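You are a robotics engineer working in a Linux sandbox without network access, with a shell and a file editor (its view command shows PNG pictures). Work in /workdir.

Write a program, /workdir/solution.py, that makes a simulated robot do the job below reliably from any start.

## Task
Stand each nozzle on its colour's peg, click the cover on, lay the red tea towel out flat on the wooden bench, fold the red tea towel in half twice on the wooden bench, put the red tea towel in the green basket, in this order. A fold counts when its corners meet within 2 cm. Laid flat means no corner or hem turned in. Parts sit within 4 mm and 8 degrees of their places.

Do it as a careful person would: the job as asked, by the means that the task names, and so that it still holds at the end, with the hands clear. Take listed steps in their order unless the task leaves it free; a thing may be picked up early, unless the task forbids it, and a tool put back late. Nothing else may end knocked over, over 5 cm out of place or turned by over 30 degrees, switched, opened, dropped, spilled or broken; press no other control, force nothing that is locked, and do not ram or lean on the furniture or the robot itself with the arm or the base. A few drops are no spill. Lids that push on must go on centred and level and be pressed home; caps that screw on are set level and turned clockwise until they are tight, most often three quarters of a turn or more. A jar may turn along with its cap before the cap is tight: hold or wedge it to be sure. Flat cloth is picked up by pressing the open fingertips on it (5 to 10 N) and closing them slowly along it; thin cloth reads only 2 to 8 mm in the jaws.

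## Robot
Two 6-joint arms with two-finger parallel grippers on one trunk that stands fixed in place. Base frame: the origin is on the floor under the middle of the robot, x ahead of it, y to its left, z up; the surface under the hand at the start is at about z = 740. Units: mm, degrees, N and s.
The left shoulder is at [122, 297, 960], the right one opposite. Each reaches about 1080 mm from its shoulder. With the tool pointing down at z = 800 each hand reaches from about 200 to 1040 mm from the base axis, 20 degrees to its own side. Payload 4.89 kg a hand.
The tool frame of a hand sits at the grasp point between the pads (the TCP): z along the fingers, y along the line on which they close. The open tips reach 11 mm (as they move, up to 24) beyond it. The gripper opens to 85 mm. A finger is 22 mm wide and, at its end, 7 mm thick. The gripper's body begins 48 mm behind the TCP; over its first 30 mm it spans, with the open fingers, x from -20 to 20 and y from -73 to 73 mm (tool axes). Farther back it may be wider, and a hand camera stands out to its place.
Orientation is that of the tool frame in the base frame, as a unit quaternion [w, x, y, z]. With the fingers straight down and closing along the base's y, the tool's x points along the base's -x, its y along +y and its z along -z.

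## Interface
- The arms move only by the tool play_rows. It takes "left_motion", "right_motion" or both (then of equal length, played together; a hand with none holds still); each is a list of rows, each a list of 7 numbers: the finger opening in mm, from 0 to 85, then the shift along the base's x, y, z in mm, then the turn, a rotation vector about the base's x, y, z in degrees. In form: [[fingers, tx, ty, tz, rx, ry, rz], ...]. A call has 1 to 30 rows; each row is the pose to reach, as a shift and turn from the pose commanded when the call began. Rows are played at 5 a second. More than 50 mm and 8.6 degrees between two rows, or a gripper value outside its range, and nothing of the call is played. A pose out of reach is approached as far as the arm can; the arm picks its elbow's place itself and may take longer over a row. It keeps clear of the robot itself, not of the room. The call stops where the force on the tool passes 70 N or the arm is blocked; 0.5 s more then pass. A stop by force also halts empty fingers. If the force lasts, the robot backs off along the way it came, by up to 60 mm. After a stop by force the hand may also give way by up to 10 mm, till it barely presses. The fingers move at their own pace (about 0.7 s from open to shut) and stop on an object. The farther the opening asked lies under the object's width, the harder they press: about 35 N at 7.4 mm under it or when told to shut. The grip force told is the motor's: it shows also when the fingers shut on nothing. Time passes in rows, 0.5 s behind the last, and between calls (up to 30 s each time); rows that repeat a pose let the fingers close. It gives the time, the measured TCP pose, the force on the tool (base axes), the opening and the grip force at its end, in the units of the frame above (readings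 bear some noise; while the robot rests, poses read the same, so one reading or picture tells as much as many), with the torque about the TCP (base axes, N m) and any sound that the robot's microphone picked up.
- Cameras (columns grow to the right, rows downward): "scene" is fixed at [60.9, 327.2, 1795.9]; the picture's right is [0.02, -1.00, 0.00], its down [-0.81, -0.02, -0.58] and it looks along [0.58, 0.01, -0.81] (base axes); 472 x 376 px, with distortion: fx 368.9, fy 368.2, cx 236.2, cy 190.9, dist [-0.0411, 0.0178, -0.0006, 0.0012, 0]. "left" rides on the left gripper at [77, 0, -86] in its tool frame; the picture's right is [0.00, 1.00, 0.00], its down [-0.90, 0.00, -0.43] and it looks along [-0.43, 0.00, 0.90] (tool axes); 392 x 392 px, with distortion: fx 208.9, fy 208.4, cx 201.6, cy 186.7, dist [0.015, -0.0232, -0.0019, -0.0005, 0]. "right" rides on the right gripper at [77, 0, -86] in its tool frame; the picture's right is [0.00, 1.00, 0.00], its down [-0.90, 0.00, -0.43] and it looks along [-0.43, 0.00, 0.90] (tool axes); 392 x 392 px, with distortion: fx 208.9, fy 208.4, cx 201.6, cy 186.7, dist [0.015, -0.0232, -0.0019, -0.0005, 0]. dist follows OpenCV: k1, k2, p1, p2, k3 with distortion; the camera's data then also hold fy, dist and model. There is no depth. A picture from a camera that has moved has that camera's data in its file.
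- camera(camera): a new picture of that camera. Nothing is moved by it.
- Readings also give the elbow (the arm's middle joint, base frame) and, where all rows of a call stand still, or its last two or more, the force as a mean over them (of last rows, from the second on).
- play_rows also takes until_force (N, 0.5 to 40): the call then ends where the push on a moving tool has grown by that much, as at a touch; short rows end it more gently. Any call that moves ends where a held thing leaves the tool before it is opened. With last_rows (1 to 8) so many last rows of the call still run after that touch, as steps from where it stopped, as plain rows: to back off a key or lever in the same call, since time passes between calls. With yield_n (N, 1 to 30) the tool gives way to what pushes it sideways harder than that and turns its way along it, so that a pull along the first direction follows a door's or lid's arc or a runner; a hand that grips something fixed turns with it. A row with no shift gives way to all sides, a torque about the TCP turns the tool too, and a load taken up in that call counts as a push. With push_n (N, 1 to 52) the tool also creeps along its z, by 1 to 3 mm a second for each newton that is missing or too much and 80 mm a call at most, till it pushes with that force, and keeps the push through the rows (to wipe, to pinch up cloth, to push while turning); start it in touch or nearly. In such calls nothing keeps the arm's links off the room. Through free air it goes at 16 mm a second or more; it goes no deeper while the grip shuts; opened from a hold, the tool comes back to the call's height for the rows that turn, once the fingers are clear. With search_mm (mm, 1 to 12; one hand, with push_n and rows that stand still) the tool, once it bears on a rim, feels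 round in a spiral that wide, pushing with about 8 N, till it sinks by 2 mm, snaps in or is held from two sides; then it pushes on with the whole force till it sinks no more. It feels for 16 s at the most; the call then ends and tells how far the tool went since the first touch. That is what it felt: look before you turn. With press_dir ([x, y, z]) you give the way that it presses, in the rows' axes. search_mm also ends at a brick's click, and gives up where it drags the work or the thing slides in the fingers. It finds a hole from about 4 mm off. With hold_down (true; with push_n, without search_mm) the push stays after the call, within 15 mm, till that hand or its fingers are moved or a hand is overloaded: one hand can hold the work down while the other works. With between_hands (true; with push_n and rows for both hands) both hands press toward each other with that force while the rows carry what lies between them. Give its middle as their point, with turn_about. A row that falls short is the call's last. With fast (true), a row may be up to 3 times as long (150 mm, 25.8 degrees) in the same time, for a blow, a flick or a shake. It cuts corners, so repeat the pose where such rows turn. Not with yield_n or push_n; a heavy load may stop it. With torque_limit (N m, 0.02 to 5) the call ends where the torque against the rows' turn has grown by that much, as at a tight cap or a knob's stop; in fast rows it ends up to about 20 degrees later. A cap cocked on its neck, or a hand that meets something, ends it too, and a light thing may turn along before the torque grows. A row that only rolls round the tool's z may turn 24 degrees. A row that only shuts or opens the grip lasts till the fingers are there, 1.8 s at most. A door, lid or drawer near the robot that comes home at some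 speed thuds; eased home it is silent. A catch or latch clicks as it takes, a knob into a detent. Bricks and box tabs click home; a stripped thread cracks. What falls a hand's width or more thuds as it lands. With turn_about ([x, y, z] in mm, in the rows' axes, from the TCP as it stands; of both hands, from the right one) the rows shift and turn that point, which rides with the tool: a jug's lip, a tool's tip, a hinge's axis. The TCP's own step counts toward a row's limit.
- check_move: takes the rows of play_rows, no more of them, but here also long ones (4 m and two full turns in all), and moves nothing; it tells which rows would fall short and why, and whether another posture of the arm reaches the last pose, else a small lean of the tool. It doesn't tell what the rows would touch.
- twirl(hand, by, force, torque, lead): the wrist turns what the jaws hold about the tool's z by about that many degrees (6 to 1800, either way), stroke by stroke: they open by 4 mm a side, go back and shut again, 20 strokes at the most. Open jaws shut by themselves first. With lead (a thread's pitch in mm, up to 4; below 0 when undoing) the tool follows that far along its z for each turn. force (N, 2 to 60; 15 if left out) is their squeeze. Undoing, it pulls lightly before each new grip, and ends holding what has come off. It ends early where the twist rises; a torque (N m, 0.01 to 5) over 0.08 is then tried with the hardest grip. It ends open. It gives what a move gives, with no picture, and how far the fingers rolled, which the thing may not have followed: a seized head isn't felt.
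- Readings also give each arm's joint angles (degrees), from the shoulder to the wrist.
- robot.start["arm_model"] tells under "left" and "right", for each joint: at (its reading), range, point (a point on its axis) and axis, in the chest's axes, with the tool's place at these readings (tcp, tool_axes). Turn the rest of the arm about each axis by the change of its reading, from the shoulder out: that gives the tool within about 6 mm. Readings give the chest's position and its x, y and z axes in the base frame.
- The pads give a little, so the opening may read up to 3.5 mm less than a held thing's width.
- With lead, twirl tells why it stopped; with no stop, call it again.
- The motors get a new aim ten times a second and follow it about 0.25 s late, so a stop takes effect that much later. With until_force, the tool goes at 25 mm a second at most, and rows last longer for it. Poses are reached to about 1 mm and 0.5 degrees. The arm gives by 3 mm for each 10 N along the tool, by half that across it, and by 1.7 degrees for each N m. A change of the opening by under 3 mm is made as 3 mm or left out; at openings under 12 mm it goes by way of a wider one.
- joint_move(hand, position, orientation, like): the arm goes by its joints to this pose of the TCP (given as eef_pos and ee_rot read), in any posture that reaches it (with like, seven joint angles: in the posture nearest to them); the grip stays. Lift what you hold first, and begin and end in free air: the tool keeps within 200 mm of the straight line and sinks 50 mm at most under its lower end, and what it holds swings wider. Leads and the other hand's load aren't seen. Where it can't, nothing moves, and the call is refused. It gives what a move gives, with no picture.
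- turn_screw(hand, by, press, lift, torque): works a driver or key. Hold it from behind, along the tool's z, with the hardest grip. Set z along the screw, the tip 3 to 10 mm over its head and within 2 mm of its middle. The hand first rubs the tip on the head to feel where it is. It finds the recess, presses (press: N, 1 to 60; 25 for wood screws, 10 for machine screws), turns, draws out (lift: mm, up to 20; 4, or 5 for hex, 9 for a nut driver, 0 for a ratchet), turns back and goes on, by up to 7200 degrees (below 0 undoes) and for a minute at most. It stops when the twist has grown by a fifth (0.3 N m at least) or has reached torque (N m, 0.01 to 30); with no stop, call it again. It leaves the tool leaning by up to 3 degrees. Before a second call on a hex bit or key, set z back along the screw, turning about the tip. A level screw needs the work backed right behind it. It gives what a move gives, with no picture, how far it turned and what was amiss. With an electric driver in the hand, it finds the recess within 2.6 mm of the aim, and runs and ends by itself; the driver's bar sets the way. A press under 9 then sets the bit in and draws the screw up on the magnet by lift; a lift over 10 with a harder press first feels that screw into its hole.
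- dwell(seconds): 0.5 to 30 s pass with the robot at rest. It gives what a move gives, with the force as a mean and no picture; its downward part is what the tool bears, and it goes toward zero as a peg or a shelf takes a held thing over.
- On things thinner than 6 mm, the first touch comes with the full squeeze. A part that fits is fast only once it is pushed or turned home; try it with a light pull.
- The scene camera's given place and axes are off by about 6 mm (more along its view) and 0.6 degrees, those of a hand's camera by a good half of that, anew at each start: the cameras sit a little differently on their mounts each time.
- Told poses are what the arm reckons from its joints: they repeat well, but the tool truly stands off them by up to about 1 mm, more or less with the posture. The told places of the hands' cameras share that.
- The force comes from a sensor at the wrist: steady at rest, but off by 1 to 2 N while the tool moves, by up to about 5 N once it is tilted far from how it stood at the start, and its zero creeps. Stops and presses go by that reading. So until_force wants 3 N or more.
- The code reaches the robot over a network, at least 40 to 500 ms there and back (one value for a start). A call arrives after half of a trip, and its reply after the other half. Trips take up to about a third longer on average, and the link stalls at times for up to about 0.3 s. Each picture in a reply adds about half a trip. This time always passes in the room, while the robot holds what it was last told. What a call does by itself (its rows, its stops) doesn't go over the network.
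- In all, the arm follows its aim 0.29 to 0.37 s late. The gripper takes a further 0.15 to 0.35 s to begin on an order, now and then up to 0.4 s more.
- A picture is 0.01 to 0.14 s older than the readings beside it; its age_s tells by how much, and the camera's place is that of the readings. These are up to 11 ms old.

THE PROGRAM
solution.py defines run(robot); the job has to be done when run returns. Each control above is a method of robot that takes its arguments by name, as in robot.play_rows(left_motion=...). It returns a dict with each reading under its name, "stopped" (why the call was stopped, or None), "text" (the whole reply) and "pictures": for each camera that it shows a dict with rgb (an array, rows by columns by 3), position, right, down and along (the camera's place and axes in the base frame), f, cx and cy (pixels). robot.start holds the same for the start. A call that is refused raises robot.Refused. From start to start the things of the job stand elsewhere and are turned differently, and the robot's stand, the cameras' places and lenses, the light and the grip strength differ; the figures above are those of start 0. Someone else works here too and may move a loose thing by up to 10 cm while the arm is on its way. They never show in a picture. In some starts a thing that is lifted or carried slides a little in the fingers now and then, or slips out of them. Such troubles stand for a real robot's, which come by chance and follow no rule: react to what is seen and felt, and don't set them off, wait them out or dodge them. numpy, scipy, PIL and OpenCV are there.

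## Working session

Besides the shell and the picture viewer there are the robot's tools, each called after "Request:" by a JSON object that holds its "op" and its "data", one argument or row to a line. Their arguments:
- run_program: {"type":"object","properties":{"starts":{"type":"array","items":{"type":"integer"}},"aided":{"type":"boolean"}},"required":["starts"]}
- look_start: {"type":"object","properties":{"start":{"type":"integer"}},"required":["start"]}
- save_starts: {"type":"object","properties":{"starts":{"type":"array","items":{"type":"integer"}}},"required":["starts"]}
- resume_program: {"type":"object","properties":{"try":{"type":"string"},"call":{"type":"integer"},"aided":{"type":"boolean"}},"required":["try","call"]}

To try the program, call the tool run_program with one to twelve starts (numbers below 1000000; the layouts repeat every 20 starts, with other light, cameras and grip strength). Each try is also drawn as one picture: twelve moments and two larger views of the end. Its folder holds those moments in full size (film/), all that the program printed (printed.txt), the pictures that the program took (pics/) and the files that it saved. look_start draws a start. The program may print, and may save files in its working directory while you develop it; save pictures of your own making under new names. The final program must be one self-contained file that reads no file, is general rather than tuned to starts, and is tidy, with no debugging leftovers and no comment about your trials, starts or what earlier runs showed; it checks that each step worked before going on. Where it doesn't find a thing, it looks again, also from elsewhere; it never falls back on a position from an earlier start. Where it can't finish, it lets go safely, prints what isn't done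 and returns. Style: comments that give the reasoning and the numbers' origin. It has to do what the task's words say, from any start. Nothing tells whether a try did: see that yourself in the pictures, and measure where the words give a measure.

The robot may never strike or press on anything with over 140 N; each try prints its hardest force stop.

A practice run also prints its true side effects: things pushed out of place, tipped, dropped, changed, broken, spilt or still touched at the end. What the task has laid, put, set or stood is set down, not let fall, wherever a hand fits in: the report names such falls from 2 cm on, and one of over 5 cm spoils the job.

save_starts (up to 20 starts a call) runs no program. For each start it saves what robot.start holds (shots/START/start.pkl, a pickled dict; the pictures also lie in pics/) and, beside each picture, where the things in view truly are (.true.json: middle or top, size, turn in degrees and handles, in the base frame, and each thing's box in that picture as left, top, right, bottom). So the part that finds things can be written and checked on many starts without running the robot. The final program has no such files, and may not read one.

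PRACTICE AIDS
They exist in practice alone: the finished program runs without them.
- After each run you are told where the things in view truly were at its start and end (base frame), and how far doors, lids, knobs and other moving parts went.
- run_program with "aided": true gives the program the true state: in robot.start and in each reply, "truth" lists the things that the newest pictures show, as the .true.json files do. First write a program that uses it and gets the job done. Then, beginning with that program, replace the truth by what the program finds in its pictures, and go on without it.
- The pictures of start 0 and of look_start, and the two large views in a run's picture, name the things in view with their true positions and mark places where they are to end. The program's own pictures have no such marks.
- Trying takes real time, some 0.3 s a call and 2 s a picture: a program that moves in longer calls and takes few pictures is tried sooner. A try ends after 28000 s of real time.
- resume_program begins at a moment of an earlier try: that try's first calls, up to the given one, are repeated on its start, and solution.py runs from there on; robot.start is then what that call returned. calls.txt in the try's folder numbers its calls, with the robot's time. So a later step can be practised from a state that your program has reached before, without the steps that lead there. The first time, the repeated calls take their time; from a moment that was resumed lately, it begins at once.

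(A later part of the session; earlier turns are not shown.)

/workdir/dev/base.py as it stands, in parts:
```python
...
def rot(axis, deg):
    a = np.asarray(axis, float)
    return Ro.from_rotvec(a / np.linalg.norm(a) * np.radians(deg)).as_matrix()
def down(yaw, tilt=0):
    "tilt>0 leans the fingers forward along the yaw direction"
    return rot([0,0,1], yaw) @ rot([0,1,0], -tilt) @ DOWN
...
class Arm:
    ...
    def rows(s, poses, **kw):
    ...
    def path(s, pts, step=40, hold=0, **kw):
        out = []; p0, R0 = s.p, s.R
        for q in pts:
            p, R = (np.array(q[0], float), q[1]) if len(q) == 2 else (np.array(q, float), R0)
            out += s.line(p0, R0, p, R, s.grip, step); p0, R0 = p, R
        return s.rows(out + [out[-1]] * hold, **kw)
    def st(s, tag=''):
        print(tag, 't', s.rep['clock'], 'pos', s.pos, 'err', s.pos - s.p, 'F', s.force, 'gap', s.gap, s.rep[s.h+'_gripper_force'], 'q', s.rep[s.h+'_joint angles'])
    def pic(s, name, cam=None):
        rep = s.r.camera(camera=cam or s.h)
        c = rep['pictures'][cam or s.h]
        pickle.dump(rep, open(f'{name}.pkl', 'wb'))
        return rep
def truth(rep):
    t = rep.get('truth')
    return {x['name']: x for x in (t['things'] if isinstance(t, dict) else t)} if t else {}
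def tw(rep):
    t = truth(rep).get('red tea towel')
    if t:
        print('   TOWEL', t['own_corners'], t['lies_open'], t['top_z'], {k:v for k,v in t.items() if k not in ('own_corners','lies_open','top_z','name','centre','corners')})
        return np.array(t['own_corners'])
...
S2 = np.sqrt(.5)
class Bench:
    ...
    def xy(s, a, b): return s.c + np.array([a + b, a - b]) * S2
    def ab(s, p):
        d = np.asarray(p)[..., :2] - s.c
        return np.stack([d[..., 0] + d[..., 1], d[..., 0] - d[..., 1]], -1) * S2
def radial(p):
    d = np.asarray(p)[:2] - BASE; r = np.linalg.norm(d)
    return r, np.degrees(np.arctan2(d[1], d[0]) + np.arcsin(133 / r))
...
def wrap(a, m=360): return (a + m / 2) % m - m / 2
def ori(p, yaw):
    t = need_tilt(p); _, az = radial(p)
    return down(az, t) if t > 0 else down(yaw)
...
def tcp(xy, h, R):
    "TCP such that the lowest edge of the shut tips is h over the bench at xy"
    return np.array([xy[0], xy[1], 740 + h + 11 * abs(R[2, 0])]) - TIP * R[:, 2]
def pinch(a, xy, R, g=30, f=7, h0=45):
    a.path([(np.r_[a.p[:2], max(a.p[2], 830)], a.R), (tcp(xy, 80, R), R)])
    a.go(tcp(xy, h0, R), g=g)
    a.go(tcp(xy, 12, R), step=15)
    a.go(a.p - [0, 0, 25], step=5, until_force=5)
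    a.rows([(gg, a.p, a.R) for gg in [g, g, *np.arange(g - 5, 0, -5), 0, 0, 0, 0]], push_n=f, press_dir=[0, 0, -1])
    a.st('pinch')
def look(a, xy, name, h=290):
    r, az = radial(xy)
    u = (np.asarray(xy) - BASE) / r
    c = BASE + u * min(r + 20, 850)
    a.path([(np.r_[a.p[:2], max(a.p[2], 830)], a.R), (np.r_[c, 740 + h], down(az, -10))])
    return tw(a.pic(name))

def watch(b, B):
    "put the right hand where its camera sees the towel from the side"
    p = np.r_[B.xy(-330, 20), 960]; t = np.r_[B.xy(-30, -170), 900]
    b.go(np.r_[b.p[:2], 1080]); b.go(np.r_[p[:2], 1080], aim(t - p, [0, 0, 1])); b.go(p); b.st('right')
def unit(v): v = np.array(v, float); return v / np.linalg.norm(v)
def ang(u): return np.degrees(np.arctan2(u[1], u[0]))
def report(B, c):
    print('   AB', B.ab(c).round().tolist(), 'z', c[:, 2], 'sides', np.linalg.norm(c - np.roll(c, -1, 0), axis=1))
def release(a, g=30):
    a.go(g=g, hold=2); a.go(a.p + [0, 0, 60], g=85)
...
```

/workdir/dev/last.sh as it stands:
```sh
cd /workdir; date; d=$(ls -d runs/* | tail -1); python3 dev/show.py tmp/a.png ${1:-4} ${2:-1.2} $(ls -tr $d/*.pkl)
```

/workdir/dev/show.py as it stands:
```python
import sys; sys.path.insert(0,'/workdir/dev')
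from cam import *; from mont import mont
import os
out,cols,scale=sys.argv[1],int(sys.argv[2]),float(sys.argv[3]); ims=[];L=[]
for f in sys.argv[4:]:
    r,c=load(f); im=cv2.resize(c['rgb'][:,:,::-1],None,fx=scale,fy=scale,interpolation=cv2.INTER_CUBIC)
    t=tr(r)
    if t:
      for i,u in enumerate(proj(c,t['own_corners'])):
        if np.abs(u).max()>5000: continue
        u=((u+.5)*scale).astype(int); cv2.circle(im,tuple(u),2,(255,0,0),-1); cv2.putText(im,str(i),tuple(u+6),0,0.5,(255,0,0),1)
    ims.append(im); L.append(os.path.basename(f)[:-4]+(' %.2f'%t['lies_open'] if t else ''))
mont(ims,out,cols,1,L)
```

Request:
{"op": "resume_program", "data": {
  "try": "006_start15",
  "call": 69,
  "aided": true
}}

```text
start 15: the program ran to its end; ended at 201 s after 29 calls; force stops 0; side effects: none; picture: runs/009_start15/film.png
truly, at the start (base frame, mm): red piping nozzle middle [477.0, 197.0, 766.0], turned -135.0 degrees; orange piping nozzle middle [368.0, 222.0, 766.0], turned -135.0 degrees; yellow piping nozzle middle [544.0, 130.0, 766.0], turned -135.0 degrees; green piping nozzle middle [410.0, 264.0, 766.0], turned -135.0 degrees; blue piping nozzle middle [502.0, 88.0, 766.0], turned -135.0 degrees; purple piping nozzle middle [435.0, 155.0, 766.0], turned -135.0 degrees; case cover middle [504.0, 334.0, 784.0], turned -135.0 degrees; red tea towel middle [741.0, 460.0, 759.0], its own corners [[838.0, 461.0, 741.0], [822.0, 387.0, 741.0], [622.0, 502.0, 741.0], [749.0, 606.0, 741.0]], 26% lying open; wooden bench top [890.0, 327.0, 740.0], turned -135.0 degrees; towel basket top [959.0, 657.0, 744.0], turned -140.0 degrees; nozzle case middle [614.0, 224.0, 765.0], turned -135.0 degrees; nozzle tray middle [511.0, 231.0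, 746.0], turned -135.0 degrees; nozzle leaflet middle [835.0, -117.0, 873.0], turned -133.0 degrees
truly, at the end (base frame, mm): red piping nozzle middle [477.0, 197.0, 766.0], turned -135.0 degrees; orange piping nozzle middle [368.0, 222.0, 766.0], turned -135.0 degrees; yellow piping nozzle middle [544.0, 130.0, 766.0], turned -135.0 degrees; green piping nozzle middle [410.0, 264.0, 766.0], turned -135.0 degrees; blue piping nozzle middle [502.0, 88.0, 766.0], turned -135.0 degrees; purple piping nozzle middle [435.0, 155.0, 766.0], turned -135.0 degrees; case cover middle [504.0, 334.0, 784.0], turned -135.0 degrees; red tea towel middle [669.0, 536.0, 746.0], its own corners [[692.0, 511.0, 777.0], [671.0, 513.0, 752.0], [499.0, 527.0, 743.0], [707.0, 658.0, 741.0]], 44% lying open; wooden bench top [890.0, 327.0, 740.0], turned -135.0 degrees; towel basket top [959.0, 657.0, 744.0], turned -140.0 degrees; nozzle case middle [614.0, 224.0, 765.0], turned -135.0 degrees; nozzle leaflet middle [835.0, -117.0, 873.0], turned -133.0 degrees; nozzle tray middle [511.0, 231.0, 746.0], turned -135.0 degrees; green basket middle [959.0, 657.0, 760.0], turned -140.0 degrees
   TOWEL [[997.0, 394.0, 741.0], [780.0, 202.0, 741.0], [499.0, 526.0, 743.0], [707.0, 656.0, 741.0]] 0.93 762.0 {}
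right t 168.2 pos [671.2  79.3 959.9] err [ 0.4 -0.2 -0.1] F [ 3.9  2.9 -2.1] gap 85.0 0.0 q [13.0, 52.0, 0.0, 91.5, 212.3, 27.2, 160.9]
yaw 40.93457437842096
STOP stopped in row 5 (left hand): the force on the tool changed by as much as was asked; the commanded pose now lies on the row's line, as far along as the tool got
pinch t 180.0 pos [884.1 304.2 766. ] err [0. 0. 0.] F [-0.5  1.1  6.6] gap 2.0 32.0 q [-1.2, 59.6, 0.0, 55.8, 115.5, 90.1, 40.0]
   TOWEL [[963.0, 349.0, 741.0], [814.0, 231.0, 741.0], [502.0, 521.0, 746.0], [708.0, 655.0, 741.0]] 0.87 817.0 {}
   AB [[67.0, 36.0], [-122.0, 14.0], [-137.0, -412.0], [103.0, -361.0]] z [741. 741. 746. 741.] sides [190.1 426.  245.8 398.3]
   TOWEL [[839.0, 343.0, 741.0], [806.0, 364.0, 760.0], [502.0, 521.0, 746.0], [708.0, 655.0, 741.0]] 0.69 878.0 {}
   AB [[-25.0, -47.0], [-33.0, -86.0], [-137.0, -412.0], [103.0, -361.0]] z [741. 760. 746. 741.] sides [ 43.5 342.4 245.8 338.4]
   TOWEL [[763.0, 414.0, 764.0], [746.0, 443.0, 781.0], [502.0, 521.0, 746.0], [708.0, 655.0, 741.0]] 0.52 897.0 {}
   AB [[-28.0, -151.0], [-20.0, -184.0], [-137.0, -412.0], [103.0, -361.0]] z [764. 781. 746. 741.] sides [ 37.7 258.5 245.8 248.3]
   TOWEL [[715.0, 449.0, 749.0], [703.0, 482.0, 744.0], [502.0, 522.0, 746.0], [708.0, 655.0, 741.0]] 0.48 837.0 {}
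   AB [[-37.0, -210.0], [-23.0, -242.0], [-136.0, -412.0], [103.0, -361.0]] z [749. 744. 746. 741.] sides [ 35.5 205.  245.3 206.3]
   TOWEL [[694.0, 490.0, 770.0], [680.0, 510.0, 743.0], [501.0, 524.0, 745.0], [708.0, 657.0, 741.0]] 0.44 783.0 {}
   AB [[-23.0, -254.0], [-19.0, -278.0], [-136.0, -414.0], [105.0, -362.0]] z [770. 743. 745. 741.] sides [ 36.4 179.6 246.1 170.1]
   TOWEL [[695.0, 516.0, 779.0], [669.0, 516.0, 755.0], [499.0, 527.0, 743.0], [707.0, 658.0, 741.0]] 0.44 779.0 {}
   AB [[-4.0, -272.0], [-23.0, -290.0], [-135.0, -418.0], [105.0, -363.0]] z [779. 755. 743. 741.] sides [ 35.4 170.8 245.8 147.5]
   TOWEL [[692.0, 511.0, 777.0], [671.0, 513.0, 752.0], [499.0, 527.0, 743.0], [707.0, 658.0, 741.0]] 0.44 777.0 {}
   AB [[-10.0, -270.0], [-23.0, -286.0], [-135.0, -418.0], [105.0, -363.0]] z [777. 752. 743. 741.] sides [ 32.7 172.8 245.8 152.1]
```

```bash
cd /workdir; sh dev/last.sh
```

```text
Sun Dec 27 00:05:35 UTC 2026
```

View /workdir/tmp/a.png

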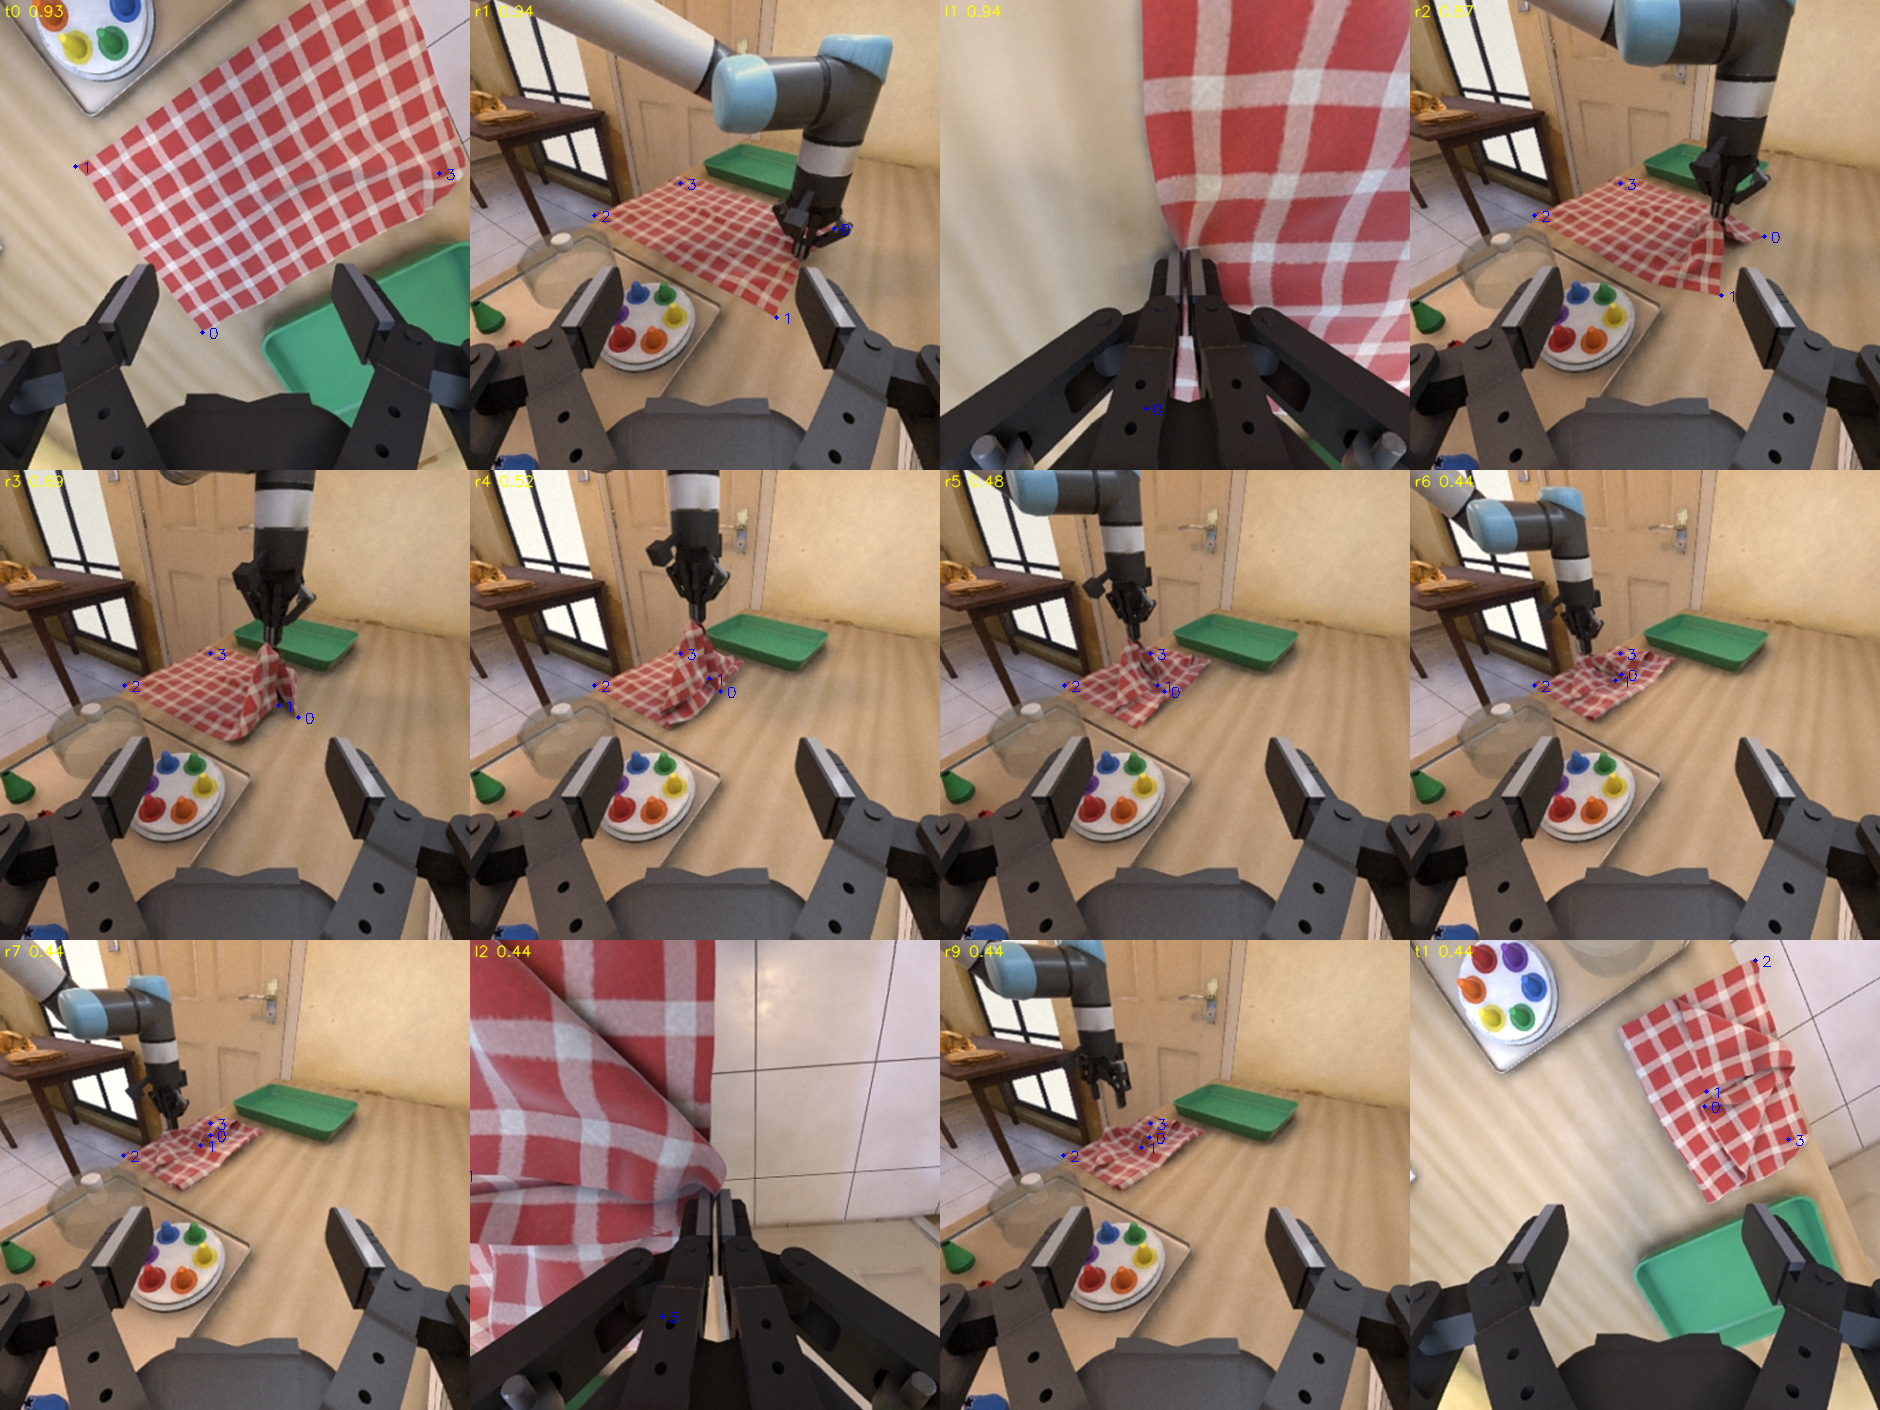

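```bash
cd /workdir; cat > dev/e7.py <<'EOF'
def carry(a,p,q,R0,R1,peak,b=None,B=None,tag=''):
    d=np.linalg.norm(q-p)
    pts=[(0.12,0.55),(0.3,0.95),(0.55,1),(0.8,0.6),(0.95,0.2)]
    v=Ro.from_matrix(R1@R0.T).as_rotvec()
    Rs=lambda t:Ro.from_rotvec(v*t).as_matrix()@R0
    P=[(tcp(p+(q-p)*t,peak*h,Rs(t)),Rs(t)) for t,h in pts]+[(tcp(q,6,R1),R1)]
    a.path(P[:3],step=20)
    if b: report(B,tw(b.pic('m'+tag)))
    a.path(P[3:],step=20)
def run(robot):
    a = Arm(robot); b = Arm(robot,'right'); r=a.pic('t0'); c = tw(r); B = Bench(r); t0=time.time()
    watch(b,B)
    e = unit(c[0,:2]-c[1,:2]); u = unit(c[2,:2]-c[1,:2])
    p = c[1,:2]+8*e+14*u; q=c[0,:2]-12*e+14*u
    R = down(wrap(ang(e)+90,180)); print('yaw',wrap(ang(e)+90,180), radial(q))
    pinch(a,p,R,g=30); a.pic('l1')
    R1=rot(np.r_[perp(e),0],0)@R
    carry(a,p,q,R,R1,110,b,B,'1'); a.st(); report(B,tw(b.pic('r2')))
    release(a)
    c1=look(a,B.xy(-20,-200),'t1'); report(B,c1)
    u1=unit(c1[1,:2]-c1[2,:2])
    p=c1[2,:2]+14*u1+8*e; q=c[0,:2]+u*(430-14)-12*e
    pinch(a,p,R,g=30); a.pic('l2')
    carry(a,p,q,R,R1,90,b,B,'2'); a.st(); report(B,tw(b.pic('r3')))
    release(a)
    c1=look(a,B.xy(-20,-200),'t2'); report(B,c1)
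EOF
cat >> dev/base.py <<'EOF'
def perp(v): return np.array([-v[1], v[0]])
EOF
cat dev/base.py dev/e7.py > solution.py
```

```text
(no output)
```

Request:
{"op": "resume_program", "data": {
  "try": "006_start15",
  "call": 69,
  "aided": true
}}

```text
start 15: the program ran to its end; ended at 218 s after 32 calls; force stops 0; side effects: none; picture: runs/010_start15/film.png
truly, at the start (base frame, mm): red piping nozzle middle [477.0, 197.0, 766.0], turned -135.0 degrees; orange piping nozzle middle [368.0, 222.0, 766.0], turned -135.0 degrees; yellow piping nozzle middle [544.0, 130.0, 766.0], turned -135.0 degrees; green piping nozzle middle [410.0, 264.0, 766.0], turned -135.0 degrees; blue piping nozzle middle [502.0, 88.0, 766.0], turned -135.0 degrees; purple piping nozzle middle [435.0, 155.0, 766.0], turned -135.0 degrees; case cover middle [504.0, 334.0, 784.0], turned -135.0 degrees; red tea towel middle [741.0, 460.0, 759.0], its own corners [[838.0, 461.0, 741.0], [822.0, 387.0, 741.0], [622.0, 502.0, 741.0], [749.0, 606.0, 741.0]], 26% lying open; wooden bench top [890.0, 327.0, 740.0], turned -135.0 degrees; towel basket top [959.0, 657.0, 744.0], turned -140.0 degrees; nozzle case middle [614.0, 224.0, 765.0], turned -135.0 degrees; nozzle tray middle [511.0, 231.0, 746.0], turned -135.0 degrees; nozzle leaflet middle [835.0, -117.0, 873.0], turned -133.0 degrees
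truly, at the end (base frame, mm): red piping nozzle middle [477.0, 197.0, 766.0], turned -135.0 degrees; orange piping nozzle middle [368.0, 222.0, 766.0], turned -135.0 degrees; yellow piping nozzle middle [544.0, 130.0, 766.0], turned -135.0 degrees; green piping nozzle middle [410.0, 264.0, 766.0], turned -135.0 degrees; blue piping nozzle middle [502.0, 88.0, 766.0], turned -135.0 degrees; purple piping nozzle middle [435.0, 155.0, 766.0], turned -135.0 degrees; case cover middle [504.0, 334.0, 784.0], turned -135.0 degrees; red tea towel middle [765.0, 497.0, 746.0], its own corners [[975.0, 361.0, 741.0], [696.0, 287.0, 741.0], [736.0, 708.0, 755.0], [714.0, 650.0, 741.0]], 63% lying open; wooden bench top [890.0, 327.0, 740.0], turned -135.0 degrees; towel basket top [959.0, 657.0, 744.0], turned -140.0 degrees; nozzle case middle [614.0, 224.0, 765.0], turned -135.0 degrees; nozzle leaflet middle [835.0, -117.0, 873.0], turned -133.0 degrees; nozzle tray middle [511.0, 231.0, 746.0], turned -135.0 degrees; green basket middle [959.0, 657.0, 760.0], turned -140.0 degrees
 0.3 -0.3] F [ 4.   2.9 -2. ] gap 85.0 0.0 q [13.0, 52.0, 0.0, 91.5, 212.6, 27.3, 161.2]
yaw -48.4978351067725 (np.float64(919.1373640189449), np.float64(6.862664249800301))
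STOP stopped in row 4 (left hand): the force on the tool changed by as much as was asked; the commanded pose now lies on the row's line, as far along as the tool got
pinch t 179.6 pos [777.9 217.7 765.8] err [0. 0. 0.] F [-0.4  1.4  7.7] gap 0.0 25.8 q [5.5, 48.6, 0.0, 78.1, 126.9, 90.4, -42.7]
   TOWEL [[999.0, 377.0, 741.0], [774.0, 197.0, 741.0], [497.0, 522.0, 745.0], [706.0, 654.0, 741.0]] 0.96 752.0 {}
   AB [[112.0, 42.0], [-174.0, 10.0], [-140.0, -416.0], [101.0, -361.0]] z [741. 741. 745. 741.] sides [288.1 427.  247.2 403.2]
 t 186.2 pos [978.4 396.8 767.2] err [-0.4  0.2 -2.8] F [-0.2 -0.1 -0.3] gap 0.0 26.1 q [-7.0, 80.2, 0.0, 13.1, 93.0, 89.9, -55.6]
   TOWEL [[999.0, 377.0, 741.0], [774.0, 197.0, 741.0], [497.0, 522.0, 745.0], [706.0, 654.0, 741.0]] 0.96 752.0 {}
   AB [[112.0, 42.0], [-174.0, 10.0], [-140.0, -416.0], [101.0, -361.0]] z [741. 741. 745. 741.] sides [288.1 427.  247.2 403.2]
   TOWEL [[997.0, 375.0, 741.0], [774.0, 197.0, 741.0], [497.0, 522.0, 745.0], [706.0, 654.0, 741.0]] 0.96 752.0 {}
   AB [[110.0, 42.0], [-174.0, 10.0], [-140.0, -416.0], [101.0, -361.0]] z [741. 741. 745. 741.] sides [285.3 427.  247.2 403.1]
STOP stopped in row 4 (left hand): the force on the tool changed by as much as was asked; the commanded pose now lies on the row's line, as far along as the tool got
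pinch t 204.1 pos [511.9 517.1 766. ] err [0. 0. 0.] F [-0.5 -0.7  5.7] gap 1.6 31.6 q [-29.2, 21.9, 0.0, 129.9, 151.4, 89.6, -77.6]
   TOWEL [[988.0, 369.0, 741.0], [729.0, 229.0, 741.0], [630.0, 626.0, 813.0], [698.0, 652.0, 741.0]] 0.73 837.0 {}
   AB [[99.0, 40.0], [-183.0, -45.0], [28.0, -395.0], [94.0, -366.0]] z [741. 741. 813. 741.] sides [294.4 415.4 102.4 405.2]
 t 210.1 pos [715.2 700.1 767.7] err [-0.3 -0.2 -2.3] F [-0.6 -0.8  2.3] gap 1.6 31.5 q [-33.9, 44.8, 0.0, 85.2, 130.0, 90.2, -82.4]
   TOWEL [[975.0, 361.0, 741.0], [695.0, 287.0, 741.0], [725.0, 711.0, 743.0], [711.0, 654.0, 741.0]] 0.63 768.0 {}
   AB [[84.0, 36.0], [-166.0, -110.0], [155.0, -388.0], [105.0, -358.0]] z [741. 741. 743. 741.] sides [289.6 425.1  58.7 394.4]
   TOWEL [[975.0, 361.0, 741.0], [696.0, 287.0, 741.0], [736.0, 708.0, 755.0], [714.0, 650.0, 741.0]] 0.63 768.0 {}
   AB [[84.0, 36.0], [-165.0, -109.0], [161.0, -378.0], [104.0, -353.0]] z [741. 741. 755. 741.] sides [288.6 423.1  63.6 389.4]
```

```bash
cd /workdir; sh dev/last.sh
```

```text
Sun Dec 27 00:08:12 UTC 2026
```

View /workdir/tmp/a.png

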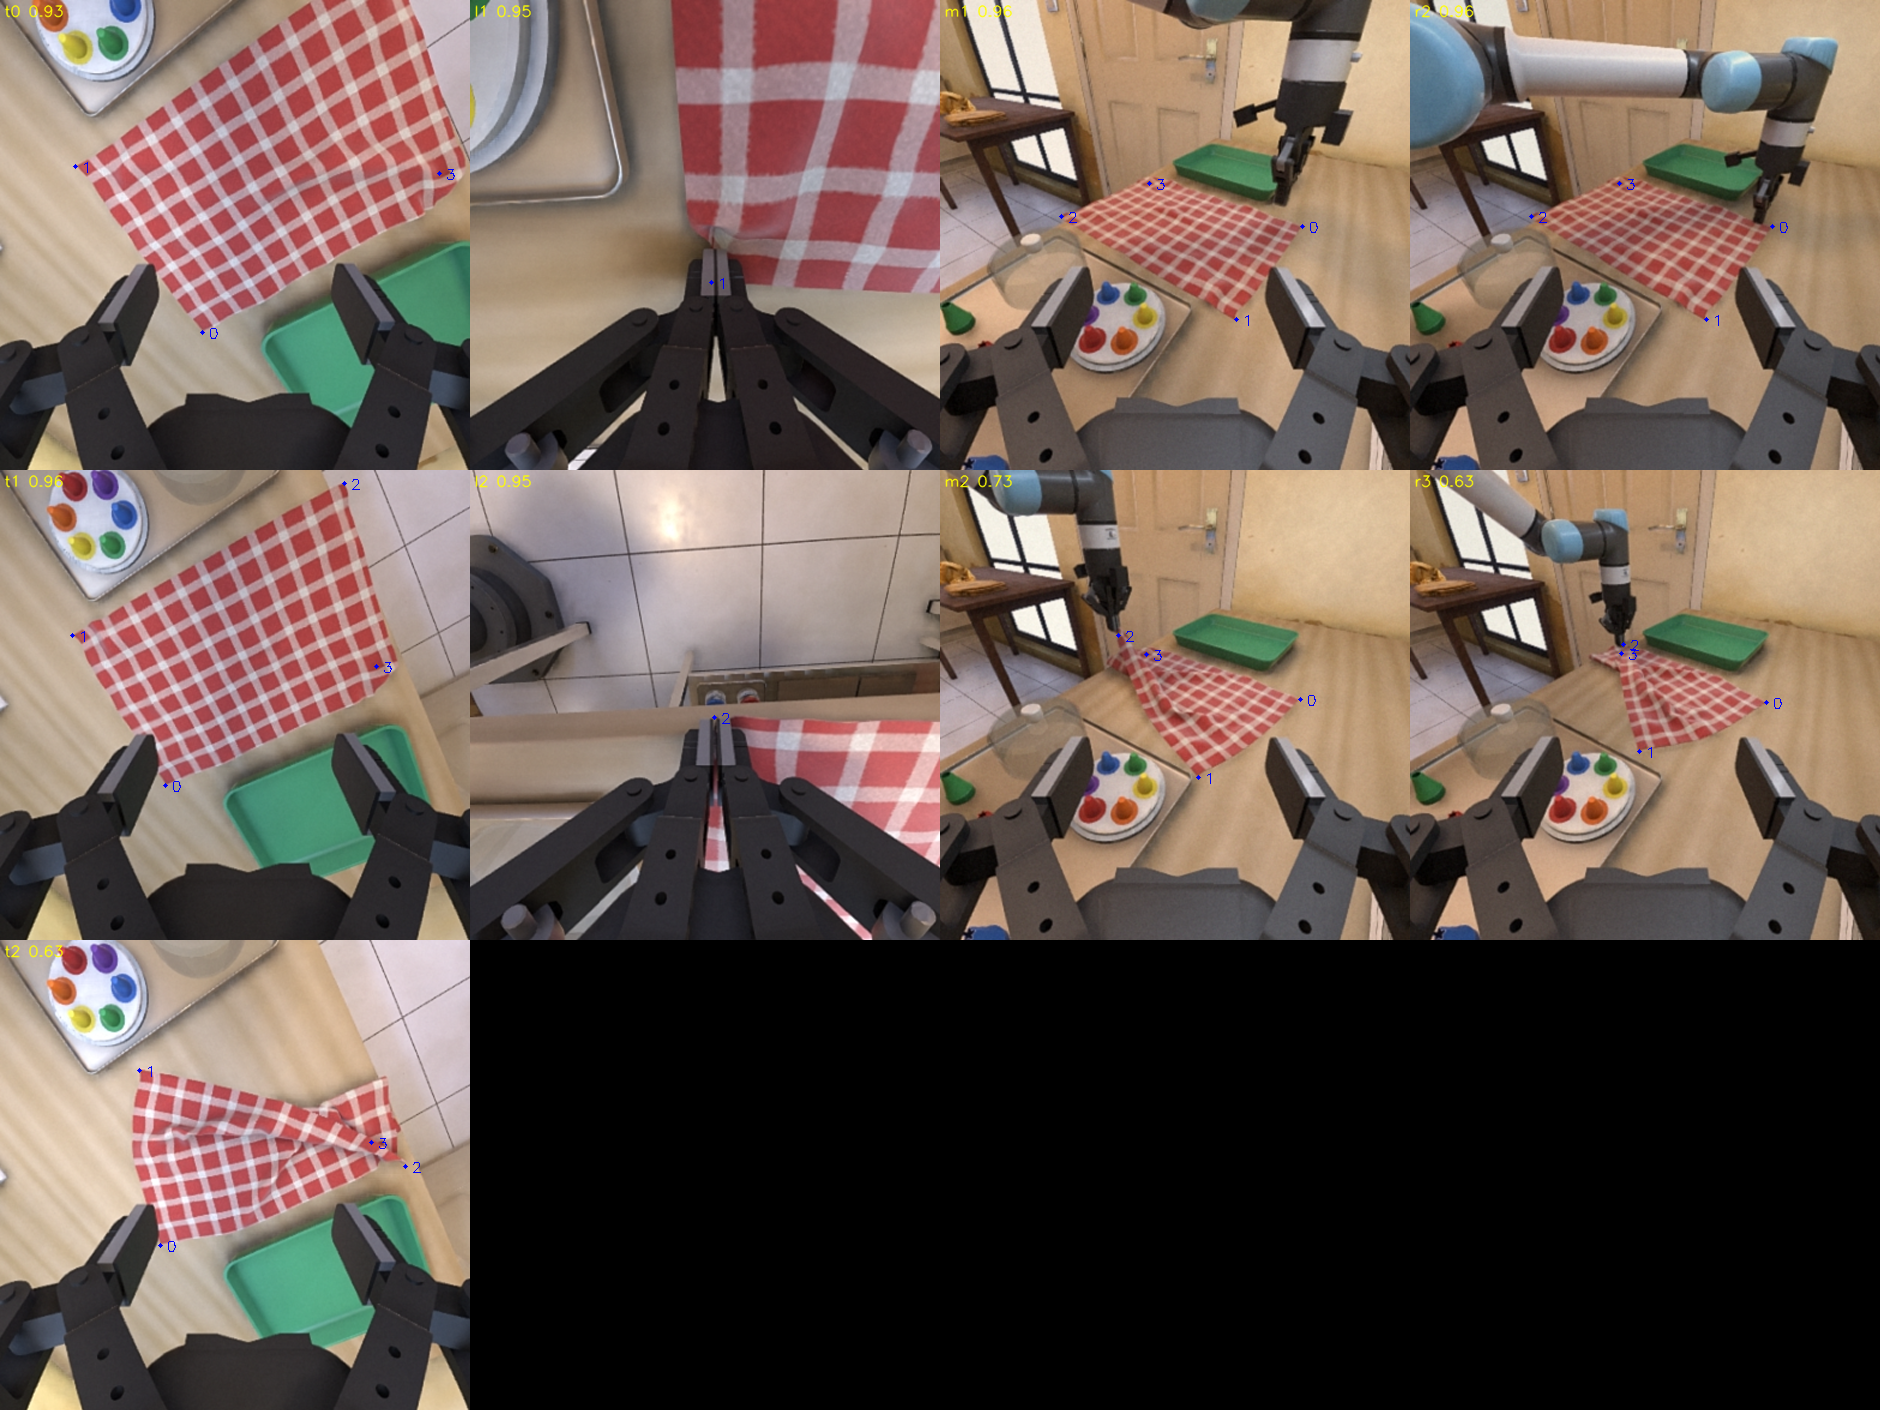

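```bash
cd /workdir; cat > dev/tv.py <<'EOF'
def Kof(c): return np.array([[c['f'],0,c['cx']],[0,c['fy'],c['cy']],[0,0,1.]])
def Rof(c): return np.array([c['right'],c['down'],c['along']],float)
def proj(c,P):
    X=(np.asarray(P,float).reshape(-1,3)-c['position'])@Rof(c).T
    x,y=X[:,0]/X[:,2],X[:,1]/X[:,2]; k1,k2,p1,p2,k3=c['dist']; r2=x*x+y*y
    k=1+r2*(k1+r2*(k2+r2*k3))
    u=c['cx']+c['f']*(x*k+2*p1*x*y+p2*(r2+2*x*x)); v=c['cy']+c['fy']*(y*k+p1*(r2+2*y*y)+2*p2*x*y)
    bad=(X[:,2]<=0)|(r2>2.2); u[bad]=-1e3; v[bad]=-1e3
    return np.c_[u,v]
A0,B0,NA,NB=-260,-470,560,700
def plan(c,B,z=743):
    "1 mm/px top view; row = a, col = b"
    aa,bb=np.meshgrid(np.arange(NA)+A0,np.arange(NB)+B0,indexing='ij')
    P=np.c_[B.c[0]+(aa+bb).ravel()*S2,B.c[1]+(aa-bb).ravel()*S2,np.full(aa.size,z)]
    uv=proj(c,P).astype(np.float32).reshape(NA,NB,2)
    return cv2.remap(c['rgb'],uv[...,0],uv[...,1],cv2.INTER_CUBIC)
def disc(r): return cv2.getStructuringElement(cv2.MORPH_ELLIPSE,(2*r+1,2*r+1))
def towel_mask(im):
    f=cv2.GaussianBlur(im.astype(np.float32),(0,0),1.2); R,G,Bl=f[...,0],f[...,1],f[...,2]
    red=((R-G)/(R+G+10)>0.24)&((G-Bl)/(R-G+1e-3)<0.3)&(R>40)
    m=cv2.morphologyEx(red.astype(np.uint8),cv2.MORPH_OPEN,disc(1))
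    m=cv2.morphologyEx(m,cv2.MORPH_CLOSE,disc(14))
    cs,_=cv2.findContours(m,cv2.RETR_EXTERNAL,cv2.CHAIN_APPROX_NONE); c=max(cs,key=cv2.contourArea)
    m=np.zeros_like(m); cv2.drawContours(m,[c],-1,1,-1)
    return m,c[:,0,::-1]+[A0,B0]
def top(a,B,name,ab=(-25,-160),h=330):
    xy=B.xy(ab[0]+77,ab[1])
    a.path([(np.r_[a.p[:2],max(a.p[2],850)],a.R),(np.r_[xy,740+h],down(45))],step=48)
    r=a.pic(name); c=tw(r); im=plan(r['pictures']['left'],B); m,con=towel_mask(im)
    o=im[:,:,::-1].copy(); cv2.polylines(o,[(con-[A0,B0])[:,::-1].astype(np.int32)],True,(0,255,0),1)
    if c is not None:
        for i,q in enumerate(B.ab(c)):
            u=(int(q[1]-B0),int(q[0]-A0)); cv2.circle(o,u,3,(255,0,0),-1); cv2.putText(o,str(i),u,0,0.8,(255,0,0),2)
        cv2.putText(o,'%.2f'%truth(r)['red tea towel']['lies_open'],(10,550),0,1,(0,255,255),2)
    cv2.imwrite(name+'_plan.png',o)
    return c,m,con
def fpinch(a,xy,R,g=36,f=7,h0=70):
    a.grip=g
    a.path([(np.r_[a.p[:2],max(a.p[2],850)],a.R),(tcp(xy,h0,R),R),(tcp(xy,12,R),R)],step=45)
    a.rows([(gg,a.p,a.R) for gg in [g]*5+[g*.75,g*.5,g*.25,0,0]],push_n=f,press_dir=[0,0,-1]); a.st('pinch')
def frelease(a,g=36):
    a.rows([(g,a.p,a.R)]*3+[(g,a.p+[0,0,25],a.R),(85,a.p+[0,0,70],a.R)])
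def start_no():
    import os; return int(os.getcwd().split('start')[-1])
EOF
cat > dev/e8.py <<'EOF'
def run(robot):
    a = Arm(robot); B = Bench(robot.start); t0=time.time()
    V={3:(15,0,[0,2,1,3]),4:(80,0,[0,2,1,3]),7:(160,0,[0,2,1,3]),10:(80,0,[0,1,2,3]),12:(160,0,[1,3,0,2]),17:(240,0,[0,2,1,3])}[start_no()]
    h,over,order=V
    T=np.array([(130,70),(-160,70),(-160,-360),(130,-360)],float); cen=T.mean(0)
    c,m,con=top(a,B,'t00')
    for k,i in enumerate(order*2):
        d=np.sign(T[i]-cen)*S2
        e=con[np.argmax(con@d)]
        near=con[np.linalg.norm(con-e,axis=1)<45]; u=unit(e-near.mean(0))
        p=B.xy(*(e-24*u)); q=B.xy(*(T[i]-24*d)); uw=B.xy(*u)-B.c; dw=B.xy(*d)-B.c
        yaw=wrap(ang(uw)+90,180); R=ori(p,yaw)
        fpinch(a,p,R)
        R2=ori(q,yaw); mid=q-dw*min(h*.6,60); Rm=ori(mid+dw*h*.2,yaw)
        a.path([(tcp(p,20,R),R),(tcp(mid,h,Rm),Rm),(tcp(q,12,R2),R2),(tcp(q,4,R2),R2)],step=30); a.st('laid')
        frelease(a)
        c,m,con=top(a,B,f't{k+1:02d}'); report(B,c); print(k,i,m.sum()/430/290,a.rep['clock'],time.time()-t0)
EOF
cat dev/base.py dev/tv.py dev/e8.py > solution.py
```

```text
(no output)
```

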